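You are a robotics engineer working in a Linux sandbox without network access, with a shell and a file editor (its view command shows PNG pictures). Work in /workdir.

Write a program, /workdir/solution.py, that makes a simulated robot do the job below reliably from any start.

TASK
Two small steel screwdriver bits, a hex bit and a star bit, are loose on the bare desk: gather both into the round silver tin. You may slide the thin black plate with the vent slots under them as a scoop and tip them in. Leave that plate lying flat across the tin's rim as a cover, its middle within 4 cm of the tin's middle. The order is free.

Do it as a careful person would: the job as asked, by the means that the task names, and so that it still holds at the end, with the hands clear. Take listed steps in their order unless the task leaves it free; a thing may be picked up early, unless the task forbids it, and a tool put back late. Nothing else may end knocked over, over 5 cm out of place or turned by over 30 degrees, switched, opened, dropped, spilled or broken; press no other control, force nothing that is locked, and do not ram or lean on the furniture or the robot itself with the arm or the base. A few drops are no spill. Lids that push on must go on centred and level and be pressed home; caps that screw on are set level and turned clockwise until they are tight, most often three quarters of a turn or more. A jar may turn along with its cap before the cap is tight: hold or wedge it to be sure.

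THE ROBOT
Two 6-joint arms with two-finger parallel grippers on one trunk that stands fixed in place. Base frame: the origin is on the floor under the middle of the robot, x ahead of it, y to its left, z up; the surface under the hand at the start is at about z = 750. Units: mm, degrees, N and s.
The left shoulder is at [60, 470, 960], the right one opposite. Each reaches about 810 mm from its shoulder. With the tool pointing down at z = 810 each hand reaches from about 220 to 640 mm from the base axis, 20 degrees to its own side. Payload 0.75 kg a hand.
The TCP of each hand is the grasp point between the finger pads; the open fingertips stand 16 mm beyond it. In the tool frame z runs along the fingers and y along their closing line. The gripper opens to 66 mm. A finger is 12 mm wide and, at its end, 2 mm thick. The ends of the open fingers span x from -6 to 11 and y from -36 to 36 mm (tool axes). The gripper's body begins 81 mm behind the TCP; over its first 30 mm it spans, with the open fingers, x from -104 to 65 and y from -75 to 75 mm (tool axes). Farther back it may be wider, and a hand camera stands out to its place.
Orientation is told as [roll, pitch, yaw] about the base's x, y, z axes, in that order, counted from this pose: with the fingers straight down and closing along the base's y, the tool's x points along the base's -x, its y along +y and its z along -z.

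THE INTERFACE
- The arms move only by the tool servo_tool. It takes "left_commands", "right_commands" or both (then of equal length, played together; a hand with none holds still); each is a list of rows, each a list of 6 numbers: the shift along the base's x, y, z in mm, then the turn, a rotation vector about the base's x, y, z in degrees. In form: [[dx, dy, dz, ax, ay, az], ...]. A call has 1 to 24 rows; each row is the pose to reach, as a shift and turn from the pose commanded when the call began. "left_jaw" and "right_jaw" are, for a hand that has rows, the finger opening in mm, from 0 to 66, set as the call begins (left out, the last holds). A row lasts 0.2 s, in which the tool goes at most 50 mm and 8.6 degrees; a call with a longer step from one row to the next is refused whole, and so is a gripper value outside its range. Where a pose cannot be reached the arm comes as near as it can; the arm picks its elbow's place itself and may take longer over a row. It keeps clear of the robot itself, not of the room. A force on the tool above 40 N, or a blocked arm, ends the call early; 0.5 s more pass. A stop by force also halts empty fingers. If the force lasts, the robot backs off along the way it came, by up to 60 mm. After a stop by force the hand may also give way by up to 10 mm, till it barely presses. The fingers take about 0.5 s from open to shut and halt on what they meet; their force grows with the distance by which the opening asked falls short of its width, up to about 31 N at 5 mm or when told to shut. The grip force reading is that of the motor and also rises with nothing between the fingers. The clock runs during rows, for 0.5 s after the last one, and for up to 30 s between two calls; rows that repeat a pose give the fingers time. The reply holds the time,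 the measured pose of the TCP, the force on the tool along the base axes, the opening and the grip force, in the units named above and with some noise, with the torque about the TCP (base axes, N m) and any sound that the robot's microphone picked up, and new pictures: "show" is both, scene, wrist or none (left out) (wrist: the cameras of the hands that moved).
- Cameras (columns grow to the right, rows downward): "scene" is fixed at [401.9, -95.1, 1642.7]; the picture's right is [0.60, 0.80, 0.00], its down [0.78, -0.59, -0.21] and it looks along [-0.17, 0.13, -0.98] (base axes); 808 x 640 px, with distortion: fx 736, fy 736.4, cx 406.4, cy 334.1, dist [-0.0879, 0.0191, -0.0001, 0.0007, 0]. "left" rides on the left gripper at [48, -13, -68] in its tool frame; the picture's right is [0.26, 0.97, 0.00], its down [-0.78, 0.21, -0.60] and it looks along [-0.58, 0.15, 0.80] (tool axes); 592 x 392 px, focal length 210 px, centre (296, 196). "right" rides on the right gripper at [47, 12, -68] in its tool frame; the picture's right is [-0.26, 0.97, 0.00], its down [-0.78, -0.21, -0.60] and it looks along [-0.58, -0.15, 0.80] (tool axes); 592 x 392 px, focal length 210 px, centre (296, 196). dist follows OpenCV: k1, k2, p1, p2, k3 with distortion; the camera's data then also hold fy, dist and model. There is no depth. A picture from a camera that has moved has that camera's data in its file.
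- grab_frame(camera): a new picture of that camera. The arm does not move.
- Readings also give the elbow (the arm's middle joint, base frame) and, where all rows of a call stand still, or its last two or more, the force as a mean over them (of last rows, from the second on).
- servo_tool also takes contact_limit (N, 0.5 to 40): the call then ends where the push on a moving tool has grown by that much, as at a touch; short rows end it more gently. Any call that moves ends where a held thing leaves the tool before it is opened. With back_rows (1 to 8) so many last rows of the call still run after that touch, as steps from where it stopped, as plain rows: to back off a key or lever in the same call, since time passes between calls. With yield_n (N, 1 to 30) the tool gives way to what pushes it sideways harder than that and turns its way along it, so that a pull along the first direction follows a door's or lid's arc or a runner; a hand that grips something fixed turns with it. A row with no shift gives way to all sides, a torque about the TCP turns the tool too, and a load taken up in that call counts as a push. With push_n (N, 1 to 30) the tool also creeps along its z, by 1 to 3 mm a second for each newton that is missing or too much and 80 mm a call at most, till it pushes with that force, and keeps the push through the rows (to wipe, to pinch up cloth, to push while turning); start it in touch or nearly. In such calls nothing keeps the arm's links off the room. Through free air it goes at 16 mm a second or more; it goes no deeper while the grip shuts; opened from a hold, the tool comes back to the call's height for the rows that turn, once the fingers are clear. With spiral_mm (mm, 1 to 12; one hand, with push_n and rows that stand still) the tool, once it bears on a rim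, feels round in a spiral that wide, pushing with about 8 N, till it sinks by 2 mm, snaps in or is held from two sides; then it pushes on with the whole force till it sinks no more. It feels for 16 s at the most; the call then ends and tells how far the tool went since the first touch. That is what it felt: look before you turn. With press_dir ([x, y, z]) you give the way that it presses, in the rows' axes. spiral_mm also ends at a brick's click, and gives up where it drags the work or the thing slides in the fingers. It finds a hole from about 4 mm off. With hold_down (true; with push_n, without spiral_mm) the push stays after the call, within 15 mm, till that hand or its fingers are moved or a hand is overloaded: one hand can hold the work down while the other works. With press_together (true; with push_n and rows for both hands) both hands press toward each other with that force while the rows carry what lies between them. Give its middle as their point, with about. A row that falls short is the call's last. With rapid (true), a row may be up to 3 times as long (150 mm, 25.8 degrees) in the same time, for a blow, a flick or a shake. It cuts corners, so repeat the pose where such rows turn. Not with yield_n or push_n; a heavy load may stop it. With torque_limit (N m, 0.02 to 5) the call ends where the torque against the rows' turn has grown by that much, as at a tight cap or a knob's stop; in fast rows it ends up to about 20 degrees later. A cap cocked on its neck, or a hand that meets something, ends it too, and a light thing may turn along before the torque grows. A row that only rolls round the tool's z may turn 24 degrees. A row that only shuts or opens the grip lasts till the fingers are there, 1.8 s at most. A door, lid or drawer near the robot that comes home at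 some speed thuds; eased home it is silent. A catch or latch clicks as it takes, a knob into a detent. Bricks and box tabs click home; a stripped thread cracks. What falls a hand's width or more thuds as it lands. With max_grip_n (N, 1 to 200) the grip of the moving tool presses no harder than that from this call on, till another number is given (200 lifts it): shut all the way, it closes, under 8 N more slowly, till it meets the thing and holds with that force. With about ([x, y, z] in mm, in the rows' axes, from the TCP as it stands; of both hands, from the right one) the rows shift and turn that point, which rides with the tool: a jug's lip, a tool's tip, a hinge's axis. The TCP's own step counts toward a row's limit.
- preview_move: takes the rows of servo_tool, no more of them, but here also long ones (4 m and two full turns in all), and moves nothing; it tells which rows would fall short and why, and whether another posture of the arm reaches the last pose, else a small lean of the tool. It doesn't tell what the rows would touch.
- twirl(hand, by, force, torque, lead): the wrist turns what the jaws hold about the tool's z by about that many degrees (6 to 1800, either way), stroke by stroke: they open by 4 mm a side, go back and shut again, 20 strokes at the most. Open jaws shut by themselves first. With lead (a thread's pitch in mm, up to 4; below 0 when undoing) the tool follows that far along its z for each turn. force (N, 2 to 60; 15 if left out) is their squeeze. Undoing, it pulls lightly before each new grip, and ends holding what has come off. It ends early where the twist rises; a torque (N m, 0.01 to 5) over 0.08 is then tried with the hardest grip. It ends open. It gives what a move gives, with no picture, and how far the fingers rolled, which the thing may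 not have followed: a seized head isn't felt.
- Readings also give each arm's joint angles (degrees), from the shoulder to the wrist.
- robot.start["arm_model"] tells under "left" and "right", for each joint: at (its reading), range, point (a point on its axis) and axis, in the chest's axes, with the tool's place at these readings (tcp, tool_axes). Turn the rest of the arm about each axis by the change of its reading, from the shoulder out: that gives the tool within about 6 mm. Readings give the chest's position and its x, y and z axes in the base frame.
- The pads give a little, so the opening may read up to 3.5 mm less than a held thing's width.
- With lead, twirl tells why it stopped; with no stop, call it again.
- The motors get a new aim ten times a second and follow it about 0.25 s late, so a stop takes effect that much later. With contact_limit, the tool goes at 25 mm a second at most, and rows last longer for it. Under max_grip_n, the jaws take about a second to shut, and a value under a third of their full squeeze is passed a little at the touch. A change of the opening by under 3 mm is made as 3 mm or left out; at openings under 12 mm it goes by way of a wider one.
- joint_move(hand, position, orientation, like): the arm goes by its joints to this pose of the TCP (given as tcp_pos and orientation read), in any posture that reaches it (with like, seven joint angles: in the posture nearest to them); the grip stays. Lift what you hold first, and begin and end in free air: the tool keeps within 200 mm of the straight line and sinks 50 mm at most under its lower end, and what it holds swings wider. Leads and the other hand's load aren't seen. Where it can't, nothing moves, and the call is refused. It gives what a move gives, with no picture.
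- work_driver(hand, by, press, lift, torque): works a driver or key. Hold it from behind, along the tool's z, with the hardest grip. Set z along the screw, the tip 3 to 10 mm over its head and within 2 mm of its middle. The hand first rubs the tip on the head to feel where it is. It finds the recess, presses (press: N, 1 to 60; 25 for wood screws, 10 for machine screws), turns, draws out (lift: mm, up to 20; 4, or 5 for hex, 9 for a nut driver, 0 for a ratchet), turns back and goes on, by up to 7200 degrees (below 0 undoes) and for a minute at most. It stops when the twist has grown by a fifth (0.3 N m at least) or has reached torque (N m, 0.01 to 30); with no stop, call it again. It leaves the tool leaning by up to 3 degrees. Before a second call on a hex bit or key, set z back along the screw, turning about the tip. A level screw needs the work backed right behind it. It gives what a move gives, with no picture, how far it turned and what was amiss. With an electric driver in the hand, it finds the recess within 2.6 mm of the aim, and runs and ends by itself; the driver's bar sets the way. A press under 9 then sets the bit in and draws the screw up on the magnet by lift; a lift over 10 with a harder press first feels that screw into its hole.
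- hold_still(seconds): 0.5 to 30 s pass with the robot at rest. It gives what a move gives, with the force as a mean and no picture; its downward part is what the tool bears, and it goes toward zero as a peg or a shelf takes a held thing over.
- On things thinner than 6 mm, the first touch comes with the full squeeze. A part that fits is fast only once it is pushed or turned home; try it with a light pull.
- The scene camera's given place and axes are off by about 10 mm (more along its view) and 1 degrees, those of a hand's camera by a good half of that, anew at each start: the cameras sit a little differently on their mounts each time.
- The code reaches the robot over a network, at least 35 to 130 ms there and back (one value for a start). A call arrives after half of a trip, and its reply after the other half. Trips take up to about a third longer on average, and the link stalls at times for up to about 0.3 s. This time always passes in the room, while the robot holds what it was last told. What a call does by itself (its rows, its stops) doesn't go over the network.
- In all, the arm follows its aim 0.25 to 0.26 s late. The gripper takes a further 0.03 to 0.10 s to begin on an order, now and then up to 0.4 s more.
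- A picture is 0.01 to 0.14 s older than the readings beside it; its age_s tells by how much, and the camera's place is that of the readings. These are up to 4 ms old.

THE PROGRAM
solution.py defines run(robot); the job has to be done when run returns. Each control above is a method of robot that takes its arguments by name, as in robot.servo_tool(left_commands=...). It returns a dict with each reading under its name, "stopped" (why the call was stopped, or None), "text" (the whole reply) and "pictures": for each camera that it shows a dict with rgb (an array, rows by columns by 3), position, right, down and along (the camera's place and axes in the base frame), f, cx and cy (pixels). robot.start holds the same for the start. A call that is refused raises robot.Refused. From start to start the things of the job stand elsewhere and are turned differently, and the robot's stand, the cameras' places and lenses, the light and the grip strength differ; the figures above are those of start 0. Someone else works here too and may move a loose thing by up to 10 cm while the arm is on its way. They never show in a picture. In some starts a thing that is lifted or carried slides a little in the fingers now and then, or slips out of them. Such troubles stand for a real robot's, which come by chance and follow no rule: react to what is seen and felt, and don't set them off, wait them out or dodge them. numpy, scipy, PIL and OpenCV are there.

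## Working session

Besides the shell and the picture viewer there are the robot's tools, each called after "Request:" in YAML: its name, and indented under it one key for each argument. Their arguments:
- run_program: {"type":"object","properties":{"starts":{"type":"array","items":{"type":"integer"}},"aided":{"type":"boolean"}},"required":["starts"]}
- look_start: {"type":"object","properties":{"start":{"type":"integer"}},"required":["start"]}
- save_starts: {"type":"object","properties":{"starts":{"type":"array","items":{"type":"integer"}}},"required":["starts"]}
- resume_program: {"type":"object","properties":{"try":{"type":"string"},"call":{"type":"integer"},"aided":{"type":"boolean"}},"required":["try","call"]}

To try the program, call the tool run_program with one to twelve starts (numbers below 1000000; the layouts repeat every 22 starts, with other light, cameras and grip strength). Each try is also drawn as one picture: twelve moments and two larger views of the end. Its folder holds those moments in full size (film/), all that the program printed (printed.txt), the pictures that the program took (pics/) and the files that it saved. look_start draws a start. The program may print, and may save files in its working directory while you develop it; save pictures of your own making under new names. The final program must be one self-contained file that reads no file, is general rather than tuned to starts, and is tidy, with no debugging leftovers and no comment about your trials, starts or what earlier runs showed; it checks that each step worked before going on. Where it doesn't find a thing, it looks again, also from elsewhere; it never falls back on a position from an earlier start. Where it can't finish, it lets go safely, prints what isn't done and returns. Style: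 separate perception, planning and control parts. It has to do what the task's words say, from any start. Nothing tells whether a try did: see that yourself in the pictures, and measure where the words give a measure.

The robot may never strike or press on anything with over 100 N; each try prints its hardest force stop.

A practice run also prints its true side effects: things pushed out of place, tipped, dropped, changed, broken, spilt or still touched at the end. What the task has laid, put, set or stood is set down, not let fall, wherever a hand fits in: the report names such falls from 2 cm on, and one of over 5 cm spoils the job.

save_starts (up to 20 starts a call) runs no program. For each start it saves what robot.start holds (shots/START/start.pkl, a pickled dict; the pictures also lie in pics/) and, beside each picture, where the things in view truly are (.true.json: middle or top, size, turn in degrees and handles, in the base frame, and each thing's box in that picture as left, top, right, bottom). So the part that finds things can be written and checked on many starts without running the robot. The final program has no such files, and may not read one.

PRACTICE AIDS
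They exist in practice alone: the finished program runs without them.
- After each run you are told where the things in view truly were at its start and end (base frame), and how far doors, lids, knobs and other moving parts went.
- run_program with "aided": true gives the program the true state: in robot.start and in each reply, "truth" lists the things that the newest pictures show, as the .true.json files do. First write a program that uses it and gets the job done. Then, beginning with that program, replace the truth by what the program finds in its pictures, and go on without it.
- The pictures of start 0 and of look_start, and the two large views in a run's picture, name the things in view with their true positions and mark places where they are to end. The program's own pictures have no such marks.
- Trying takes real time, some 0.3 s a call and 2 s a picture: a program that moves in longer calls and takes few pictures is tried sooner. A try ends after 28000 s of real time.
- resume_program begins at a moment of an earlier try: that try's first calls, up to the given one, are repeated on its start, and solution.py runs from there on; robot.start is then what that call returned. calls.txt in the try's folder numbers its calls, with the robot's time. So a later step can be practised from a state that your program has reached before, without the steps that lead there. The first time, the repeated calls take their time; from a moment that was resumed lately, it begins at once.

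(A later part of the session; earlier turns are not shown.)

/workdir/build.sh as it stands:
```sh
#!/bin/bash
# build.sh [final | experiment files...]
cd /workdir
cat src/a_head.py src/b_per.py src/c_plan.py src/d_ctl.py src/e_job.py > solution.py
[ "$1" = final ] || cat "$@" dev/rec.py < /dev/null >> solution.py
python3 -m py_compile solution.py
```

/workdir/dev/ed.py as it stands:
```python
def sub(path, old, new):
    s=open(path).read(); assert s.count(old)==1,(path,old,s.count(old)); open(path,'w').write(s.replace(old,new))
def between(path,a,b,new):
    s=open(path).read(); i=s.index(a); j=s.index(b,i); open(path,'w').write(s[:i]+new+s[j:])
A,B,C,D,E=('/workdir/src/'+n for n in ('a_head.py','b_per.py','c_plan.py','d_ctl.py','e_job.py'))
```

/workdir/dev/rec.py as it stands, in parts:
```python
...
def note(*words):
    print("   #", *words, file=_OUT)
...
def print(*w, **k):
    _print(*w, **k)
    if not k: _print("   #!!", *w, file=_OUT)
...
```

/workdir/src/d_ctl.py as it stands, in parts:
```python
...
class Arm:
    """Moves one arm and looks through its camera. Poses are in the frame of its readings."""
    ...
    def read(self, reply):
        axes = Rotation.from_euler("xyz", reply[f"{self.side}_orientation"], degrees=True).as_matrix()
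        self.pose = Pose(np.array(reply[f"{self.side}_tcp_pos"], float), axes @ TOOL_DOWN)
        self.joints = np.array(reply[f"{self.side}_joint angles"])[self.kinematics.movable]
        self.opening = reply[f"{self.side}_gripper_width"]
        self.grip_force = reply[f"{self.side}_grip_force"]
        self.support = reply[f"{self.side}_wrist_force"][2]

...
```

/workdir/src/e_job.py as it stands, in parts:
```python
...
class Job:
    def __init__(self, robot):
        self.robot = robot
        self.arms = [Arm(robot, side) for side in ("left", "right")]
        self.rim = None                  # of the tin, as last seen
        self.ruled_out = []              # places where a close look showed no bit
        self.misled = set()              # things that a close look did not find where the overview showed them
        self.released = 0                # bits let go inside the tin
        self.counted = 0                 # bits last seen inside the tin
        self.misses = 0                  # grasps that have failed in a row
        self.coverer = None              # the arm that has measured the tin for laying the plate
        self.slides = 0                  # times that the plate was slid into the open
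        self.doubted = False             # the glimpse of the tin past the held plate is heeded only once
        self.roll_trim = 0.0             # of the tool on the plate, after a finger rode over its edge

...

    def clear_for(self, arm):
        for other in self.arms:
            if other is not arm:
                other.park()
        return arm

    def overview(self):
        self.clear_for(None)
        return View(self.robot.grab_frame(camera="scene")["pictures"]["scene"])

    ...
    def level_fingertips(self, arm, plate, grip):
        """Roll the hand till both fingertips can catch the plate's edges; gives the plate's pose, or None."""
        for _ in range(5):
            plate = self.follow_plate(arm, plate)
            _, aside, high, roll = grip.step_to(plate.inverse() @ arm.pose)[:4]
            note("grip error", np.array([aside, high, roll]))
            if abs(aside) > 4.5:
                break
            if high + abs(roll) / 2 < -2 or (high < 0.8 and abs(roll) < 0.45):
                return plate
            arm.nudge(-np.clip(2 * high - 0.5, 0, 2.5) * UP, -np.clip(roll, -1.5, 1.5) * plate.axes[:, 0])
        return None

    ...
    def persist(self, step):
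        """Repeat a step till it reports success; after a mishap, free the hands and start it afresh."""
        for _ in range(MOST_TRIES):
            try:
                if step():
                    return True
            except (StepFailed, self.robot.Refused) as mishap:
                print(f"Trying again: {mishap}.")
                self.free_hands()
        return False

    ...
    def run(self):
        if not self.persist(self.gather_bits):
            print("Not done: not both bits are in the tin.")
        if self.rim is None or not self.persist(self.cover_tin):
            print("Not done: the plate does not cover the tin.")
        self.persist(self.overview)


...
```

Request:
run_program:
  starts: [4,55,1]
  aided: true

```text
start 4: the program ran to its end; ended at 330 s after 227 calls; force stops 0; side effects: none; picture: runs/020_start4/film.png
truly, at the start (base frame, mm): hex bit middle [496.0, -40.0, 752.0], turned -90.0 degrees; screw tin middle [429.0, 39.0, 764.0], turned 28.0 degrees; star bit middle [466.0, 150.0, 752.0], turned -90.0 degrees; memory cover middle [400.0, 230.0, 751.0], turned -90.0 degrees; dusting brush middle [468.0, -131.0, 756.0], turned 23.0 degrees; toothbrush middle [492.0, -183.0, 756.0], turned 21.0 degrees; rubber pad middle [448.0, 62.0, 753.0], turned 114.0 degrees; stickered netbook right touchpad button middle [509.0, 281.0, 775.0], slid to -0.0 (shut 0.0, open 1.0); stickered netbook left touchpad button middle [502.0, 321.0, 775.0], slid to -0.0 (shut 0.0, open 1.0); long flat screwdriver middle [534.0, -216.0, 763.0], turned 30.0 degrees; plain netbook right touchpad button middle [354.0, 493.0, 775.0], slid to -0.0 (shut 0.0, open 1.0); stickered netbook lid middle [598.0, 318.0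, 782.0], turned to -0.0 degrees (shut 0.0, open 115.0); stickered netbook top cover middle [593.0, 317.0, 765.0], turned -80.0 degrees; stickered netbook middle [605.0, 319.0, 762.0], turned -80.0 degrees; plain netbook left touchpad button middle [335.0, 528.0, 775.0], slid to -0.0 (shut 0.0, open 1.0); plain netbook power button middle [528.0, 489.0, 776.0], slid to -0.0 (shut 0.0, open 1.0)
truly, at the end (base frame, mm): screw tin middle [429.0, 39.0, 764.0], turned 28.0 degrees; star bit middle [419.0, 36.0, 755.0], turned -134.0 degrees; memory cover middle [432.0, 39.0, 778.0], turned -74.0 degrees; plain netbook right touchpad button middle [354.0, 493.0, 775.0], slid to -0.0 (shut 0.0, open 1.0); plain netbook left touchpad button middle [335.0, 528.0, 775.0], slid to -0.0 (shut 0.0, open 1.0); plain netbook top cover middle [415.0, 549.0, 765.0], turned -61.0 degrees; spare netbook keyboard middle [435.0, -430.0, 752.0], turned -86.0 degrees; plain netbook middle [420.0, 552.0, 761.0], turned -61.0 degrees; plain netbook power button middle [528.0, 489.0, 776.0], slid to -0.0 (shut 0.0, open 1.0); toothbrush middle [492.0, -183.0, 756.0], turned 21.0 degrees; plain netbook lid middle [548.0, 622.0, 843.0], turned to 134.3 degrees (shut 0.0, open 115.0); stickered netbook top cover middle [593.0, 317.0, 765.0], turned -80.0 degrees; stickered netbook lid middle [598.0, 318.0, 782.0], turned to -0.0 degrees (shut 0.0, open 115.0)
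truly, parts that move: stickered netbook right touchpad button slides from 0 (shut) to 1 (open) mm: -0 at the start, -0 to -0 on the way, -0 at the end; stickered netbook left touchpad button slides from 0 (shut) to 1 (open) mm: -0 at the start, -0 to -0 on the way, -0 at the end; plain netbook right touchpad button slides from 0 (shut) to 1 (open) mm: -0 at the start, -0 to -0 on the way, -0 at the end; stickered netbook lid turns from 0 (shut) to 115 (open) degrees: -0 at the start, -0 to -0 on the way, -0 at the end; plain netbook left touchpad button slides from 0 (shut) to 1 (open) mm: -0 at the start, -0 to -0 on the way, -0 at the end; plain netbook power button slides from 0 (shut) to 1 (open) mm: -0 at the start, -0 to -0 on the way, -0 at the end; plain netbook lid turns from 0 (shut) to 115 (open) degrees: 134.3 at the start, 134.3 to 134.3 on the way, 134.3 at the end; power supply switch turns from -12 (shut) to 12 (open) degrees: -12 at the start, -12 to -12 on the way, -12 at the end
Trying again: the left arm was stopped: stopped in row 2 (left hand): the held thing left the tool; the commanded pose is now the measured one.
Trying again: the left arm was stopped: stopped in row 4 (left hand): the held thing left the tool; the commanded pose is now the measured one.

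start 55: the program ran to its end; ended at 214 s after 131 calls; force stops 0; side effects: none; picture: runs/020_start55/film.png
truly, at the start (base frame, mm): hex bit middle [446.0, -140.0, 752.0], turned -90.0 degrees; screw tin middle [407.0, -19.0, 764.0], turned 92.0 degrees; star bit middle [416.0, 50.0, 752.0], turned -90.0 degrees; memory cover middle [350.0, 130.0, 751.0], turned -90.0 degrees; dusting brush middle [418.0, -231.0, 756.0], turned 23.0 degrees; toothbrush middle [442.0, -283.0, 756.0], turned 21.0 degrees; rubber pad middle [395.0, 9.0, 753.0], turned 177.0 degrees; long flat screwdriver middle [484.0, -316.0, 763.0], turned 30.0 degrees; stickered netbook lid middle [548.0, 218.0, 782.0], turned to -0.0 degrees (shut 0.0, open 115.0); stickered netbook top cover middle [543.0, 217.0, 765.0], turned -80.0 degrees; stickered netbook middle [555.0, 219.0, 762.0], turned -80.0 degrees; plain netbook right touchpad button middle [304.0, 393.0, 775.0], slid to -0.0 (shut 0.0, open 1.0); charging plug middle [636.0, -210.0, 756.0], turned 8.0 degrees; plain netbook power button middle [478.0, 389.0, 776.0], slid to -0.0 (shut 0.0, open 1.0); plain netbook left touchpad button middle [285.0, 428.0, 775.0], slid to -0.0 (shut 0.0, open 1.0); plain netbook top cover middle [365.0, 449.0, 765.0], turned -61.0 degrees
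truly, at the end (base frame, mm): screw tin middle [407.0, -19.0, 764.0], turned 92.0 degrees; memory cover middle [408.0, -19.0, 778.0], turned -68.0 degrees; plain netbook right touchpad button middle [304.0, 393.0, 775.0], slid to -0.0 (shut 0.0, open 1.0); plain netbook top cover middle [365.0, 449.0, 765.0], turned -61.0 degrees; plain netbook middle [370.0, 452.0, 761.0], turned -61.0 degrees; spare netbook keyboard middle [385.0, -530.0, 752.0], turned -86.0 degrees; plain netbook power button middle [478.0, 389.0, 776.0], slid to -0.0 (shut 0.0, open 1.0); plain netbook lid middle [498.0, 522.0, 843.0], turned to 134.3 degrees (shut 0.0, open 115.0); toothbrush middle [442.0, -283.0, 756.0], turned 21.0 degrees; stickered netbook left touchpad button middle [452.0, 221.0, 775.0], slid to -0.0 (shut 0.0, open 1.0); dusting brush middle [418.0, -231.0, 756.0], turned 23.0 degrees; stickered netbook right touchpad button middle [459.0, 181.0, 775.0], slid to -0.0 (shut 0.0, open 1.0); long flat screwdriver middle [484.0, -316.0, 763.0], turned 30.0 degrees; stickered netbook lid middle [548.0, 218.0, 782.0], turned to -0.0 degrees (shut 0.0, open 115.0); stickered netbook top cover middle [543.0, 217.0, 765.0], turned -80.0 degrees; stickered netbook middle [555.0, 219.0, 762.0], turned -80.0 degrees
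truly, parts that move: stickered netbook lid turns from 0 (shut) to 115 (open) degrees: -0 at the start, -0 to -0 on the way, -0 at the end; plain netbook right touchpad button slides from 0 (shut) to 1 (open) mm: -0 at the start, -0 to -0 on the way, -0 at the end; plain netbook power button slides from 0 (shut) to 1 (open) mm: -0 at the start, -0 to -0 on the way, -0 at the end; plain netbook left touchpad button slides from 0 (shut) to 1 (open) mm: -0 at the start, -0 to -0 on the way, -0 at the end; plain netbook lid turns from 0 (shut) to 115 (open) degrees: 134.3 at the start, 134.3 to 134.3 on the way, 134.3 at the end; stickered netbook left touchpad button slides from 0 (shut) to 1 (open) mm: -0 at the start, -0 to -0 on the way, -0 at the end; stickered netbook right touchpad button slides from 0 (shut) to 1 (open) mm: -0 at the start, -0 to -0 on the way, -0 at the end; power supply switch turns from -12 (shut) to 12 (open) degrees: -12 at the start, -12 to -12 on the way, -12 at the end

start 1: the program ran to its end; ended at 211 s after 128 calls; force stops 0; side effects: none; picture: runs/020_start1/film.png
truly, at the start (base frame, mm): hex bit middle [446.0, -140.0, 752.0], turned -90.0 degrees; screw tin middle [391.0, -50.0, 764.0], turned 45.0 degrees; star bit middle [416.0, 50.0, 752.0], turned -90.0 degrees; memory cover middle [350.0, 130.0, 751.0], turned -90.0 degrees; stickered netbook right touchpad button middle [459.0, 181.0, 775.0], slid to -0.0 (shut 0.0, open 1.0); stickered netbook left touchpad button middle [452.0, 221.0, 775.0], slid to -0.0 (shut 0.0, open 1.0); rubber pad middle [403.0, -22.0, 753.0], turned 131.0 degrees; stickered netbook lid middle [548.0, 218.0, 782.0], turned to -0.0 degrees (shut 0.0, open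 115.0); dusting brush middle [418.0, -231.0, 756.0], turned 23.0 degrees; stickered netbook top cover middle [543.0, 217.0, 765.0], turned -80.0 degrees; stickered netbook middle [555.0, 219.0, 762.0], turned -80.0 degrees; toothbrush middle [442.0, -283.0, 756.0], turned 21.0 degrees; plain netbook right touchpad button middle [304.0, 393.0, 775.0], slid to -0.0 (shut 0.0, open 1.0); plain netbook left touchpad button middle [285.0, 428.0, 775.0], slid to -0.0 (shut 0.0, open 1.0); long flat screwdriver middle [484.0, -316.0, 763.0], turned 30.0 degrees; plain netbook top cover middle [365.0, 449.0, 765.0], turned -61.0 degrees
truly, at the end (base frame, mm): screw tin middle [391.0, -51.0, 764.0], turned 46.0 degrees; memory cover middle [391.0, -50.0, 778.0], turned -80.0 degrees; plain netbook right touchpad button middle [304.0, 393.0, 775.0], slid to -0.0 (shut 0.0, open 1.0); plain netbook top cover middle [365.0, 449.0, 765.0], turned -61.0 degrees; plain netbook middle [370.0, 452.0, 761.0], turned -61.0 degrees; spare netbook keyboard middle [385.0, -530.0, 752.0], turned -86.0 degrees; toothbrush middle [442.0, -283.0, 756.0], turned 21.0 degrees; dusting brush middle [418.0, -231.0, 756.0], turned 23.0 degrees; long flat screwdriver middle [484.0, -316.0, 763.0], turned 30.0 degrees; stickered netbook lid middle [548.0, 218.0, 782.0], turned to -0.0 degrees (shut 0.0, open 115.0); stickered netbook top cover middle [543.0, 217.0, 765.0], turned -80.0 degrees; stickered netbook middle [555.0, 219.0, 762.0], turned -80.0 degrees
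truly, parts that move: stickered netbook right touchpad button slides from 0 (shut) to 1 (open) mm: -0 at the start, -0 to -0 on the way, -0 at the end; stickered netbook left touchpad button slides from 0 (shut) to 1 (open) mm: -0 at the start, -0 to -0 on the way, -0 at the end; stickered netbook lid turns from 0 (shut) to 115 (open) degrees: -0 at the start, -0 to -0 on the way, -0 at the end; plain netbook right touchpad button slides from 0 (shut) to 1 (open) mm: -0 at the start, -0 to -0 on the way, -0 at the end; plain netbook left touchpad button slides from 0 (shut) to 1 (open) mm: -0 at the start, -0 to -0 on the way, -0 at the end; plain netbook lid turns from 0 (shut) to 115 (open) degrees: 134.3 at the start, 134.3 to 134.3 on the way, 134.3 at the end; power supply switch turns from -12 (shut) to 12 (open) degrees: -12 at the start, -12 to -12 on the way, -12 at the end; voltage dial turns from 0 (shut) to 240 (open) degrees: 0 at the start, 0 to 0 on the way, 0 at the end
```

```bash
cd /workdir && cat dev/tins.py; python3 dev/tins.py 020
```

```text
exec(open('/workdir/dev/lib.py').read())
ims=[];lab=[]
for r in sorted(x for p in sys.argv[1:] for x in glob.glob(f'/workdir/runs/{p}*')):
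    L=load(os.path.basename(r))
    o=[o for o in L.values() if any(s[0]=='count_bits_in_tin' for s in o.get('spy',[]))][-1]
    s=[s for s in o['spy'] if s[0]=='count_bits_in_tin'][0];rim=Pose(*s[2][0])
    ims.append(u8(TopView(view_of(o),rim.at[2]-24,0.5,rim.at,55).rgb));lab.append(os.path.basename(r)[4:]+' n='+s[1])
sheet(ims,6 if len(ims)>8 else 4,lab,'/tmp/t.png')
```

View /tmp/t.png

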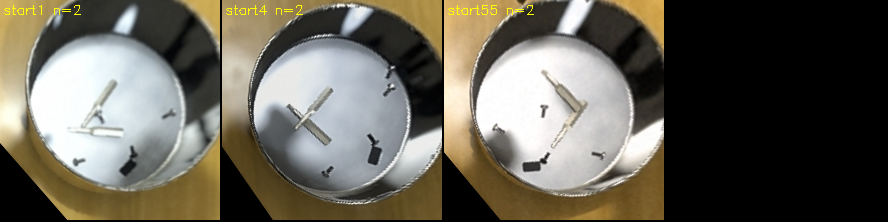

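```bash
cd /workdir && cat > /tmp/e.py <<'E'
exec(open('/workdir/dev/ed.py').read())
sub(E,'''            note("grip error", np.array([aside, high, roll]))
''','')
sub(E,'''        self.arms = [Arm(robot, side) for side in ("left", "right")]
''','''        self.arms = [Arm(robot, side) for side in ("left", "right")]
        self.mishaps = StepFailed, robot.Refused, ValueError      # the last: a fit or a plan that breaks down
''')
sub(E,'''            except (StepFailed, self.robot.Refused) as mishap:
                print(f"Trying again''','''            except self.mishaps as mishap:
                print(f"Trying again''')
sub(E,'''                except (StepFailed, self.robot.Refused) as mishap:
''','''                except self.mishaps as mishap:
''')
sub(E,'''    def overview(self):
        self.clear_for(None)
''','''    def stand_clear(self):
        self.clear_for(None)
        return True

    def overview(self):
        self.stand_clear()
''')
sub(E,'''    def clear_for(self, arm):
''','''    def clear_for(self, arm):
        """Park all arms but this one."""
''')
sub(E,'''        self.persist(self.overview)
''','''        if not self.persist(self.stand_clear):
            print("Not done: the hands are not parked.")
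''')
E
python3 /tmp/e.py && ./build.sh
```

```text
(no output)
```

Request:
run_program:
  starts: [56,57,58,59,60,61,62,63,64,65,66,67]

```text
start 56: the program ran to its end; ended at 328 s after 186 calls; force stops 0; side effects: none; picture: runs/021_start56/film.png
truly, at the start (base frame, mm): hex bit middle [446.0, -140.0, 752.0], turned -90.0 degrees; screw tin middle [398.0, -23.0, 764.0], turned -127.0 degrees; star bit middle [416.0, 50.0, 752.0], turned -90.0 degrees; memory cover middle [350.0, 130.0, 751.0], turned -90.0 degrees; stickered netbook right touchpad button middle [459.0, 181.0, 775.0], slid to -0.0 (shut 0.0, open 1.0); stickered netbook left touchpad button middle [452.0, 221.0, 775.0], slid to -0.0 (shut 0.0, open 1.0); rubber pad middle [390.0, -52.0, 753.0], turned -42.0 degrees; dusting brush middle [418.0, -231.0, 756.0], turned 23.0 degrees; toothbrush middle [442.0, -283.0, 756.0], turned 21.0 degrees; plain netbook right touchpad button middle [304.0, 393.0, 775.0], slid to -0.0 (shut 0.0, open 1.0); stickered netbook lid middle [548.0, 218.0, 782.0], turned to -0.0 degrees (shut 0.0, open 115.0); stickered netbook top cover middle [543.0, 217.0, 765.0], turned -80.0 degrees; stickered netbook middle [555.0, 219.0, 762.0], turned -80.0 degrees; plain netbook left touchpad button middle [285.0, 428.0, 775.0], slid to -0.0 (shut 0.0, open 1.0); plain netbook power button middle [478.0, 389.0, 776.0], slid to -0.0 (shut 0.0, open 1.0); plain netbook top cover middle [365.0, 449.0, 765.0], turned -61.0 degrees
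truly, at the end (base frame, mm): screw tin middle [398.0, -25.0, 764.0], turned -127.0 degrees; memory cover middle [388.0, 7.0, 778.0], turned -74.0 degrees; plain netbook left touchpad button middle [285.0, 428.0, 775.0], slid to -0.0 (shut 0.0, open 1.0); plain netbook right touchpad button middle [304.0, 393.0, 775.0], slid to -0.0 (shut 0.0, open 1.0); plain netbook top cover middle [365.0, 449.0, 765.0], turned -61.0 degrees; plain netbook middle [370.0, 452.0, 761.0], turned -61.0 degrees; spare netbook keyboard middle [385.0, -530.0, 752.0], turned -86.0 degrees; plain netbook lid middle [498.0, 522.0, 843.0], turned to 134.3 degrees (shut 0.0, open 115.0); plain netbook power button middle [478.0, 389.0, 776.0], slid to -0.0 (shut 0.0, open 1.0); toothbrush middle [442.0, -283.0, 756.0], turned 21.0 degrees; dusting brush middle [418.0, -231.0, 756.0], turned 23.0 degrees; long flat screwdriver middle [484.0, -316.0, 763.0], turned 30.0 degrees; stickered netbook lid middle [548.0, 218.0, 782.0], turned to -0.0 degrees (shut 0.0, open 115.0); stickered netbook top cover middle [543.0, 217.0, 765.0], turned -80.0 degrees; stickered netbook middle [555.0, 219.0, 762.0], turned -80.0 degrees
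truly, parts that move: stickered netbook right touchpad button slides from 0 (shut) to 1 (open) mm: -0 at the start, -0 to -0 on the way, -0 at the end; stickered netbook left touchpad button slides from 0 (shut) to 1 (open) mm: -0 at the start, -0 to -0 on the way, -0 at the end; plain netbook right touchpad button slides from 0 (shut) to 1 (open) mm: -0 at the start, -0 to -0 on the way, -0 at the end; stickered netbook lid turns from 0 (shut) to 115 (open) degrees: -0 at the start, -0 to -0 on the way, -0 at the end; plain netbook left touchpad button slides from 0 (shut) to 1 (open) mm: -0 at the start, -0 to -0 on the way, -0 at the end; plain netbook power button slides from 0 (shut) to 1 (open) mm: -0 at the start, -0 to -0 on the way, -0 at the end; plain netbook lid turns from 0 (shut) to 115 (open) degrees: 134.3 at the start, 134.3 to 134.3 on the way, 134.3 at the end; voltage dial turns from 0 (shut) to 240 (open) degrees: 0 at the start, 0 to 0 on the way, 0 at the end
Trying again: the left arm was stopped: stopped in row 5 (left hand): the held thing left the tool; the commanded pose is now the measured one.
Trying again: row 1 steps farther than a row can; nothing moved.
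Trying again: row 1 steps farther than a row can; nothing moved.
Trying again: row 1 steps farther than a row can; nothing moved.
Trying again: row 1 steps farther than a row can; nothing moved.
Trying again: row 1 steps farther than a row can; nothing moved.
Trying again: row 1 steps farther than a row can; nothing moved.
Trying again: row 1 steps farther than a row can; nothing moved.
Trying again: row 1 steps farther than a row can; nothing moved.
Trying again: row 1 steps farther than a row can; nothing moved.
Trying again: the plate is not where it was seen.
Trying again: the left arm does not reach its goal.
Not done: the plate does not cover the tin.

start 57: the program ran to its end; ended at 144 s after 97 calls; force stops 0; side effects: none; picture: runs/021_start57/film.png
truly, at the start (base frame, mm): hex bit middle [446.0, -140.0, 752.0], turned -90.0 degrees; screw tin middle [338.0, -111.0, 764.0], turned 6.0 degrees; star bit middle [416.0, 50.0, 752.0], turned -90.0 degrees; memory cover middle [350.0, 130.0, 751.0], turned -90.0 degrees; dusting brush middle [418.0, -231.0, 756.0], turned 23.0 degrees; toothbrush middle [442.0, -283.0, 756.0], turned 21.0 degrees; rubber pad middle [365.0, -97.0, 753.0], turned 91.0 degrees; long flat screwdriver middle [484.0, -316.0, 763.0], turned 30.0 degrees; stickered netbook right touchpad button middle [459.0, 181.0, 775.0], slid to -0.0 (shut 0.0, open 1.0); stickered netbook left touchpad button middle [452.0, 221.0, 775.0], slid to -0.0 (shut 0.0, open 1.0); charging plug middle [636.0, -210.0, 756.0], turned 8.0 degrees; stickered netbook lid middle [548.0, 218.0, 782.0], turned to -0.0 degrees (shut 0.0, open 115.0); stickered netbook top cover middle [543.0, 217.0, 765.0], turned -80.0 degrees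; spare netbook keyboard middle [385.0, -530.0, 752.0], turned -86.0 degrees; stickered netbook middle [555.0, 219.0, 762.0], turned -80.0 degrees; plain netbook right touchpad button middle [304.0, 393.0, 775.0], slid to -0.0 (shut 0.0, open 1.0)
truly, at the end (base frame, mm): screw tin middle [338.0, -112.0, 764.0], turned 6.0 degrees; star bit middle [327.0, -117.0, 754.0], turned -162.0 degrees; memory cover middle [335.0, -108.0, 778.0], turned -98.0 degrees; plain netbook left touchpad button middle [285.0, 428.0, 775.0], slid to -0.0 (shut 0.0, open 1.0); plain netbook right touchpad button middle [304.0, 393.0, 775.0], slid to -0.0 (shut 0.0, open 1.0); plain netbook top cover middle [365.0, 449.0, 765.0], turned -61.0 degrees; plain netbook middle [370.0, 452.0, 761.0], turned -61.0 degrees; spare netbook keyboard middle [385.0, -530.0, 752.0], turned -86.0 degrees; plain netbook lid middle [498.0, 522.0, 843.0], turned to 134.3 degrees (shut 0.0, open 115.0); plain netbook power button middle [478.0, 389.0, 776.0], slid to -0.0 (shut 0.0, open 1.0); toothbrush middle [442.0, -283.0, 756.0], turned 21.0 degrees; stickered netbook left touchpad button middle [452.0, 221.0, 775.0], slid to -0.0 (shut 0.0, open 1.0); dusting brush middle [418.0, -231.0, 756.0], turned 23.0 degrees; stickered netbook right touchpad button middle [459.0, 181.0, 775.0], slid to -0.0 (shut 0.0, open 1.0); long flat screwdriver middle [484.0, -316.0, 763.0], turned 30.0 degrees; stickered netbook lid middle [548.0, 218.0, 782.0], turned to -0.0 degrees (shut 0.0, open 115.0)
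truly, parts that move: stickered netbook right touchpad button slides from 0 (shut) to 1 (open) mm: -0 at the start, -0 to -0 on the way, -0 at the end; stickered netbook left touchpad button slides from 0 (shut) to 1 (open) mm: -0 at the start, -0 to -0 on the way, -0 at the end; stickered netbook lid turns from 0 (shut) to 115 (open) degrees: -0 at the start, -0 to -0 on the way, -0 at the end; plain netbook right touchpad button slides from 0 (shut) to 1 (open) mm: -0 at the start, -0 to -0 on the way, -0 at the end; plain netbook left touchpad button slides from 0 (shut) to 1 (open) mm: -0 at the start, -0 to -0 on the way, -0 at the end; plain netbook power button slides from 0 (shut) to 1 (open) mm: -0 at the start, -0 to -0 on the way, -0 at the end; plain netbook lid turns from 0 (shut) to 115 (open) degrees: 134.3 at the start, 134.3 to 134.3 on the way, 134.3 at the end; power supply switch turns from -12 (shut) to 12 (open) degrees: -12 at the start, -12 to -12 on the way, -12 at the end

start 58: the program ran to its end; ended at 163 s after 109 calls; force stops 0; side effects: none; picture: runs/021_start58/film.png
truly, at the start (base frame, mm): hex bit middle [496.0, -90.0, 752.0], turned -90.0 degrees; screw tin middle [392.0, -41.0, 764.0], turned -167.0 degrees; star bit middle [466.0, 100.0, 752.0], turned -90.0 degrees; memory cover middle [400.0, 180.0, 751.0], turned -90.0 degrees; rubber pad middle [367.0, -58.0, 753.0], turned -82.0 degrees; dusting brush middle [468.0, -181.0, 756.0], turned 23.0 degrees; toothbrush middle [492.0, -233.0, 756.0], turned 21.0 degrees; stickered netbook right touchpad button middle [509.0, 231.0, 775.0], slid to -0.0 (shut 0.0, open 1.0); stickered netbook left touchpad button middle [502.0, 271.0,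 775.0], slid to -0.0 (shut 0.0, open 1.0); plain netbook right touchpad button middle [354.0, 443.0, 775.0], slid to -0.0 (shut 0.0, open 1.0); long flat screwdriver middle [534.0, -266.0, 763.0], turned 30.0 degrees; plain netbook left touchpad button middle [335.0, 478.0, 775.0], slid to -0.0 (shut 0.0, open 1.0); stickered netbook lid middle [598.0, 268.0, 782.0], turned to -0.0 degrees (shut 0.0, open 115.0); stickered netbook top cover middle [593.0, 267.0, 765.0], turned -80.0 degrees; stickered netbook middle [605.0, 269.0, 762.0], turned -80.0 degrees; plain netbook top cover middle [415.0, 499.0, 765.0], turned -61.0 degrees
truly, at the end (base frame, mm): screw tin middle [392.0, -42.0, 764.0], turned -167.0 degrees; memory cover middle [391.0, -46.0, 778.0], turned -100.0 degrees; plain netbook right touchpad button middle [354.0, 443.0, 775.0], slid to -0.0 (shut 0.0, open 1.0); plain netbook left touchpad button middle [335.0, 478.0, 775.0], slid to -0.0 (shut 0.0, open 1.0); plain netbook top cover middle [415.0, 499.0, 765.0], turned -61.0 degrees; plain netbook middle [420.0, 502.0, 761.0], turned -61.0 degrees; spare netbook keyboard middle [435.0, -480.0, 752.0], turned -86.0 degrees; stickered netbook left touchpad button middle [502.0, 271.0, 775.0], slid to -0.0 (shut 0.0, open 1.0); plain netbook power button middle [528.0, 439.0, 776.0], slid to -0.0 (shut 0.0, open 1.0); toothbrush middle [492.0, -233.0, 756.0], turned 21.0 degrees; stickered netbook right touchpad button middle [509.0, 231.0, 775.0], slid to -0.0 (shut 0.0, open 1.0); plain netbook lid middle [548.0, 572.0, 843.0], turned to 134.3 degrees (shut 0.0, open 115.0); dusting brush middle [468.0, -181.0, 756.0], turned 23.0 degrees; stickered netbook top cover middle [593.0, 267.0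, 765.0], turned -80.0 degrees
truly, parts that move: stickered netbook right touchpad button slides from 0 (shut) to 1 (open) mm: -0 at the start, -0 to -0 on the way, -0 at the end; stickered netbook left touchpad button slides from 0 (shut) to 1 (open) mm: -0 at the start, -0 to -0 on the way, -0 at the end; plain netbook right touchpad button slides from 0 (shut) to 1 (open) mm: -0 at the start, -0 to -0 on the way, -0 at the end; plain netbook left touchpad button slides from 0 (shut) to 1 (open) mm: -0 at the start, -0 to -0 on the way, -0 at the end; stickered netbook lid turns from 0 (shut) to 115 (open) degrees: -0 at the start, -0 to -0 on the way, -0 at the end; plain netbook power button slides from 0 (shut) to 1 (open) mm: -0 at the start, -0 to -0 on the way, -0 at the end; plain netbook lid turns from 0 (shut) to 115 (open) degrees: 134.3 at the start, 134.3 to 134.3 on the way, 134.3 at the end; power supply switch turns from -12 (shut) to 12 (open) degrees: -12 at the start, -12 to -12 on the way, -12 at the end

start 59: the program ran to its end; ended at 151 s after 101 calls; force stops 0; side effects: none; picture: runs/021_start59/film.png
truly, at the start (base frame, mm): hex bit middle [446.0, -140.0, 752.0], turned -90.0 degrees; screw tin middle [433.0, -36.0, 764.0], turned -11.0 degrees; star bit middle [416.0, 50.0, 752.0], turned -90.0 degrees; memory cover middle [350.0, 130.0, 751.0], turned -90.0 degrees; stickered netbook right touchpad button middle [459.0, 181.0, 775.0], slid to -0.0 (shut 0.0, open 1.0); stickered netbook left touchpad button middle [452.0, 221.0, 775.0], slid to -0.0 (shut 0.0, open 1.0); dusting brush middle [418.0, -231.0, 756.0], turned 23.0 degrees; toothbrush middle [442.0, -283.0, 756.0], turned 21.0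 degrees; stickered netbook lid middle [548.0, 218.0, 782.0], turned to -0.0 degrees (shut 0.0, open 115.0); stickered netbook top cover middle [543.0, 217.0, 765.0], turned -80.0 degrees; rubber pad middle [463.0, -31.0, 753.0], turned 74.0 degrees; plain netbook right touchpad button middle [304.0, 393.0, 775.0], slid to -0.0 (shut 0.0, open 1.0); stickered netbook middle [555.0, 219.0, 762.0], turned -80.0 degrees; plain netbook left touchpad button middle [285.0, 428.0, 775.0], slid to -0.0 (shut 0.0, open 1.0); long flat screwdriver middle [484.0, -316.0, 763.0], turned 30.0 degrees; plain netbook power button middle [478.0, 389.0, 776.0], slid to -0.0 (shut 0.0, open 1.0)
truly, at the end (base frame, mm): screw tin middle [433.0, -37.0, 764.0], turned -11.0 degrees; memory cover middle [432.0, -39.0, 778.0], turned -66.0 degrees; plain netbook left touchpad button middle [285.0, 428.0, 775.0], slid to -0.0 (shut 0.0, open 1.0); plain netbook right touchpad button middle [304.0, 393.0, 775.0], slid to -0.0 (shut 0.0, open 1.0); plain netbook top cover middle [365.0, 449.0, 765.0], turned -61.0 degrees; plain netbook middle [370.0, 452.0, 761.0], turned -61.0 degrees; spare netbook keyboard middle [385.0, -530.0, 752.0], turned -86.0 degrees; plain netbook lid middle [498.0, 522.0, 843.0], turned to 134.3 degrees (shut 0.0, open 115.0); plain netbook power button middle [478.0, 389.0, 776.0], slid to -0.0 (shut 0.0, open 1.0); toothbrush middle [442.0, -283.0, 756.0], turned 21.0 degrees; dusting brush middle [418.0, -231.0, 756.0], turned 23.0 degrees; long flat screwdriver middle [484.0, -316.0, 763.0], turned 30.0 degrees; stickered netbook lid middle [548.0, 218.0, 782.0], turned to -0.0 degrees (shut 0.0, open 115.0); stickered netbook top cover middle [543.0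, 217.0, 765.0], turned -80.0 degrees; stickered netbook middle [555.0, 219.0, 762.0], turned -80.0 degrees
truly, parts that move: stickered netbook right touchpad button slides from 0 (shut) to 1 (open) mm: -0 at the start, -0 to -0 on the way, -0 at the end; stickered netbook left touchpad button slides from 0 (shut) to 1 (open) mm: -0 at the start, -0 to -0 on the way, -0 at the end; stickered netbook lid turns from 0 (shut) to 115 (open) degrees: -0 at the start, -0 to -0 on the way, -0 at the end; plain netbook right touchpad button slides from 0 (shut) to 1 (open) mm: -0 at the start, -0 to -0 on the way, -0 at the end; plain netbook left touchpad button slides from 0 (shut) to 1 (open) mm: -0 at the start, -0 to -0 on the way, -0 at the end; plain netbook power button slides from 0 (shut) to 1 (open) mm: -0 at the start, -0 to -0 on the way, -0 at the end; plain netbook lid turns from 0 (shut) to 115 (open) degrees: 134.3 at the start, 134.3 to 134.3 on the way, 134.3 at the end

start 60: the program ran to its end; ended at 169 s after 115 calls; force stops 0; side effects: none; picture: runs/021_start60/film.png
truly, at the start (base frame, mm): hex bit middle [496.0, -140.0, 752.0], turned -90.0 degrees; screw tin middle [445.0, -21.0, 764.0], turned -110.0 degrees; star bit middle [466.0, 50.0, 752.0], turned -90.0 degrees; memory cover middle [400.0, 130.0, 751.0], turned -90.0 degrees; stickered netbook left touchpad button middle [502.0, 221.0, 775.0], slid to -0.0 (shut 0.0, open 1.0); rubber pad middle [446.0, -51.0, 753.0], turned -25.0 degrees; plain netbook right touchpad button middle [354.0, 393.0, 775.0], slid to -0.0 (shut 0.0, open 1.0); stickered netbook lid middle [598.0, 218.0, 782.0], turned to -0.0 degrees (shut 0.0, open 115.0); stickered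 netbook top cover middle [593.0, 217.0, 765.0], turned -80.0 degrees; plain netbook left touchpad button middle [335.0, 428.0, 775.0], slid to -0.0 (shut 0.0, open 1.0); stickered netbook middle [605.0, 219.0, 762.0], turned -80.0 degrees; dusting brush middle [468.0, -231.0, 756.0], turned 23.0 degrees; plain netbook top cover middle [415.0, 449.0, 765.0], turned -61.0 degrees; plain netbook power button middle [528.0, 389.0, 776.0], slid to -0.0 (shut 0.0, open 1.0); plain netbook middle [420.0, 452.0, 761.0], turned -61.0 degrees; toothbrush middle [492.0, -283.0, 756.0], turned 21.0 degrees
truly, at the end (base frame, mm): screw tin middle [445.0, -21.0, 764.0], turned -111.0 degrees; memory cover middle [446.0, -22.0, 778.0], turned -71.0 degrees; plain netbook left touchpad button middle [335.0, 428.0, 775.0], slid to -0.0 (shut 0.0, open 1.0); plain netbook right touchpad button middle [354.0, 393.0, 775.0], slid to -0.0 (shut 0.0, open 1.0); plain netbook top cover middle [415.0, 449.0, 765.0], turned -61.0 degrees; plain netbook middle [420.0, 452.0, 761.0], turned -61.0 degrees; spare netbook keyboard middle [435.0, -530.0, 752.0], turned -86.0 degrees; toothbrush middle [492.0, -283.0, 756.0], turned 21.0 degrees; plain netbook power button middle [528.0, 389.0, 776.0], slid to -0.0 (shut 0.0, open 1.0); plain netbook lid middle [548.0, 522.0, 843.0], turned to 134.3 degrees (shut 0.0, open 115.0); dusting brush middle [468.0, -231.0, 756.0], turned 23.0 degrees
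truly, parts that move: stickered netbook left touchpad button slides from 0 (shut) to 1 (open) mm: -0 at the start, -0 to -0 on the way, -0 at the end; plain netbook right touchpad button slides from 0 (shut) to 1 (open) mm: -0 at the start, -0 to -0 on the way, -0 at the end; stickered netbook lid turns from 0 (shut) to 115 (open) degrees: -0 at the start, -0 to -0 on the way, -0 at the end; plain netbook left touchpad button slides from 0 (shut) to 1 (open) mm: -0 at the start, -0 to -0 on the way, -0 at the end; plain netbook power button slides from 0 (shut) to 1 (open) mm: -0 at the start, -0 to -0 on the way, -0 at the end; plain netbook lid turns from 0 (shut) to 115 (open) degrees: 134.3 at the start, 134.3 to 134.3 on the way, 134.3 at the end; stickered netbook right touchpad button slides from 0 (shut) to 1 (open) mm: -0 at the start, -0 to -0 on the way, -0 at the end; power supply switch turns from -12 (shut) to 12 (open) degrees: -12 at the start, -12 to -12 on the way, -12 at the end
Trying again: the fingers missed the bit.

start 61: the program ran to its end; ended at 140 s after 98 calls; force stops 0; side effects: none; picture: runs/021_start61/film.png
truly, at the start (base frame, mm): hex bit middle [496.0, -90.0, 752.0], turned -90.0 degrees; screw tin middle [420.0, 15.0, 764.0], turned -140.0 degrees; star bit middle [466.0, 100.0, 752.0], turned -90.0 degrees; memory cover middle [400.0, 180.0, 751.0], turned -90.0 degrees; dusting brush middle [468.0, -181.0, 756.0], turned 23.0 degrees; toothbrush middle [492.0, -233.0, 756.0], turned 21.0 degrees; stickered netbook right touchpad button middle [509.0, 232.0, 775.0], slid to -0.0 (shut 0.0, open 1.0); stickered netbook left touchpad button middle [502.0, 271.0, 775.0], slid to -0.0 (shut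 0.0, open 1.0); long flat screwdriver middle [534.0, -266.0, 763.0], turned 30.0 degrees; plain netbook right touchpad button middle [354.0, 443.0, 775.0], slid to -0.0 (shut 0.0, open 1.0); plain netbook left touchpad button middle [335.0, 478.0, 775.0], slid to -0.0 (shut 0.0, open 1.0); stickered netbook lid middle [598.0, 268.0, 782.0], turned to -0.0 degrees (shut 0.0, open 115.0); stickered netbook top cover middle [593.0, 267.0, 765.0], turned -80.0 degrees; stickered netbook middle [605.0, 269.0, 762.0], turned -80.0 degrees; plain netbook top cover middle [415.0, 499.0, 765.0], turned -61.0 degrees
truly, at the end (base frame, mm): screw tin middle [420.0, 15.0, 764.0], turned -140.0 degrees; memory cover middle [420.0, 14.0, 778.0], turned -84.0 degrees; plain netbook right touchpad button middle [354.0, 443.0, 775.0], slid to -0.0 (shut 0.0, open 1.0); plain netbook left touchpad button middle [335.0, 478.0, 775.0], slid to -0.0 (shut 0.0, open 1.0); plain netbook top cover middle [415.0, 499.0, 765.0], turned -61.0 degrees; plain netbook middle [420.0, 502.0, 761.0], turned -61.0 degrees; spare netbook keyboard middle [435.0, -480.0, 752.0], turned -86.0 degrees; toothbrush middle [492.0, -233.0, 756.0], turned 21.0 degrees; plain netbook lid middle [548.0, 572.0, 843.0], turned to 134.3 degrees (shut 0.0, open 115.0); dusting brush middle [468.0, -181.0, 756.0], turned 23.0 degrees; stickered netbook top cover middle [593.0, 267.0, 765.0], turned -80.0 degrees; stickered netbook lid middle [598.0, 268.0, 782.0], turned to -0.0 degrees (shut 0.0, open 115.0)
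truly, parts that move: stickered netbook right touchpad button slides from 0 (shut) to 1 (open) mm: -0 at the start, -0 to -0 on the way, -0 at the end; stickered netbook left touchpad button slides from 0 (shut) to 1 (open) mm: -0 at the start, -0 to -0 on the way, -0 at the end; plain netbook right touchpad button slides from 0 (shut) to 1 (open) mm: -0 at the start, -0 to -0 on the way, -0 at the end; plain netbook left touchpad button slides from 0 (shut) to 1 (open) mm: -0 at the start, -0 to -0 on the way, -0 at the end; stickered netbook lid turns from 0 (shut) to 115 (open) degrees: -0 at the start, -0 to -0 on the way, -0 at the end; plain netbook lid turns from 0 (shut) to 115 (open) degrees: 134.3 at the start, 134.3 to 134.3 on the way, 134.3 at the end; power supply switch turns from -12 (shut) to 12 (open) degrees: -12 at the start, -12 to -12 on the way, -12 at the end

start 62: the program ran to its end; ended at 195 s after 123 calls; force stops 0; side effects: none; picture: runs/021_start62/film.png
truly, at the start (base frame, mm): hex bit middle [496.0, -140.0, 752.0], turned -90.0 degrees; screw tin middle [396.0, -42.0, 764.0], turned -12.0 degrees; star bit middle [466.0, 50.0, 752.0], turned -90.0 degrees; memory cover middle [400.0, 130.0, 751.0], turned -90.0 degrees; stickered netbook right touchpad button middle [509.0, 181.0, 775.0], slid to -0.0 (shut 0.0, open 1.0); stickered netbook left touchpad button middle [502.0, 221.0, 775.0], slid to -0.0 (shut 0.0, open 1.0); rubber pad middle [426.0, -37.0, 753.0], turned 73.0 degrees; dusting brush middle [468.0, -231.0, 756.0], turned 23.0 degrees; toothbrush middle [492.0, -283.0, 756.0], turned 21.0 degrees; plain netbook right touchpad button middle [354.0, 393.0, 775.0], slid to -0.0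 (shut 0.0, open 1.0); stickered netbook lid middle [598.0, 218.0, 782.0], turned to -0.0 degrees (shut 0.0, open 115.0); stickered netbook top cover middle [593.0, 217.0, 765.0], turned -80.0 degrees; stickered netbook middle [605.0, 219.0, 762.0], turned -80.0 degrees; plain netbook left touchpad button middle [335.0, 428.0, 775.0], slid to -0.0 (shut 0.0, open 1.0); long flat screwdriver middle [534.0, -316.0, 763.0], turned 30.0 degrees; plain netbook top cover middle [415.0, 449.0, 765.0], turned -61.0 degrees
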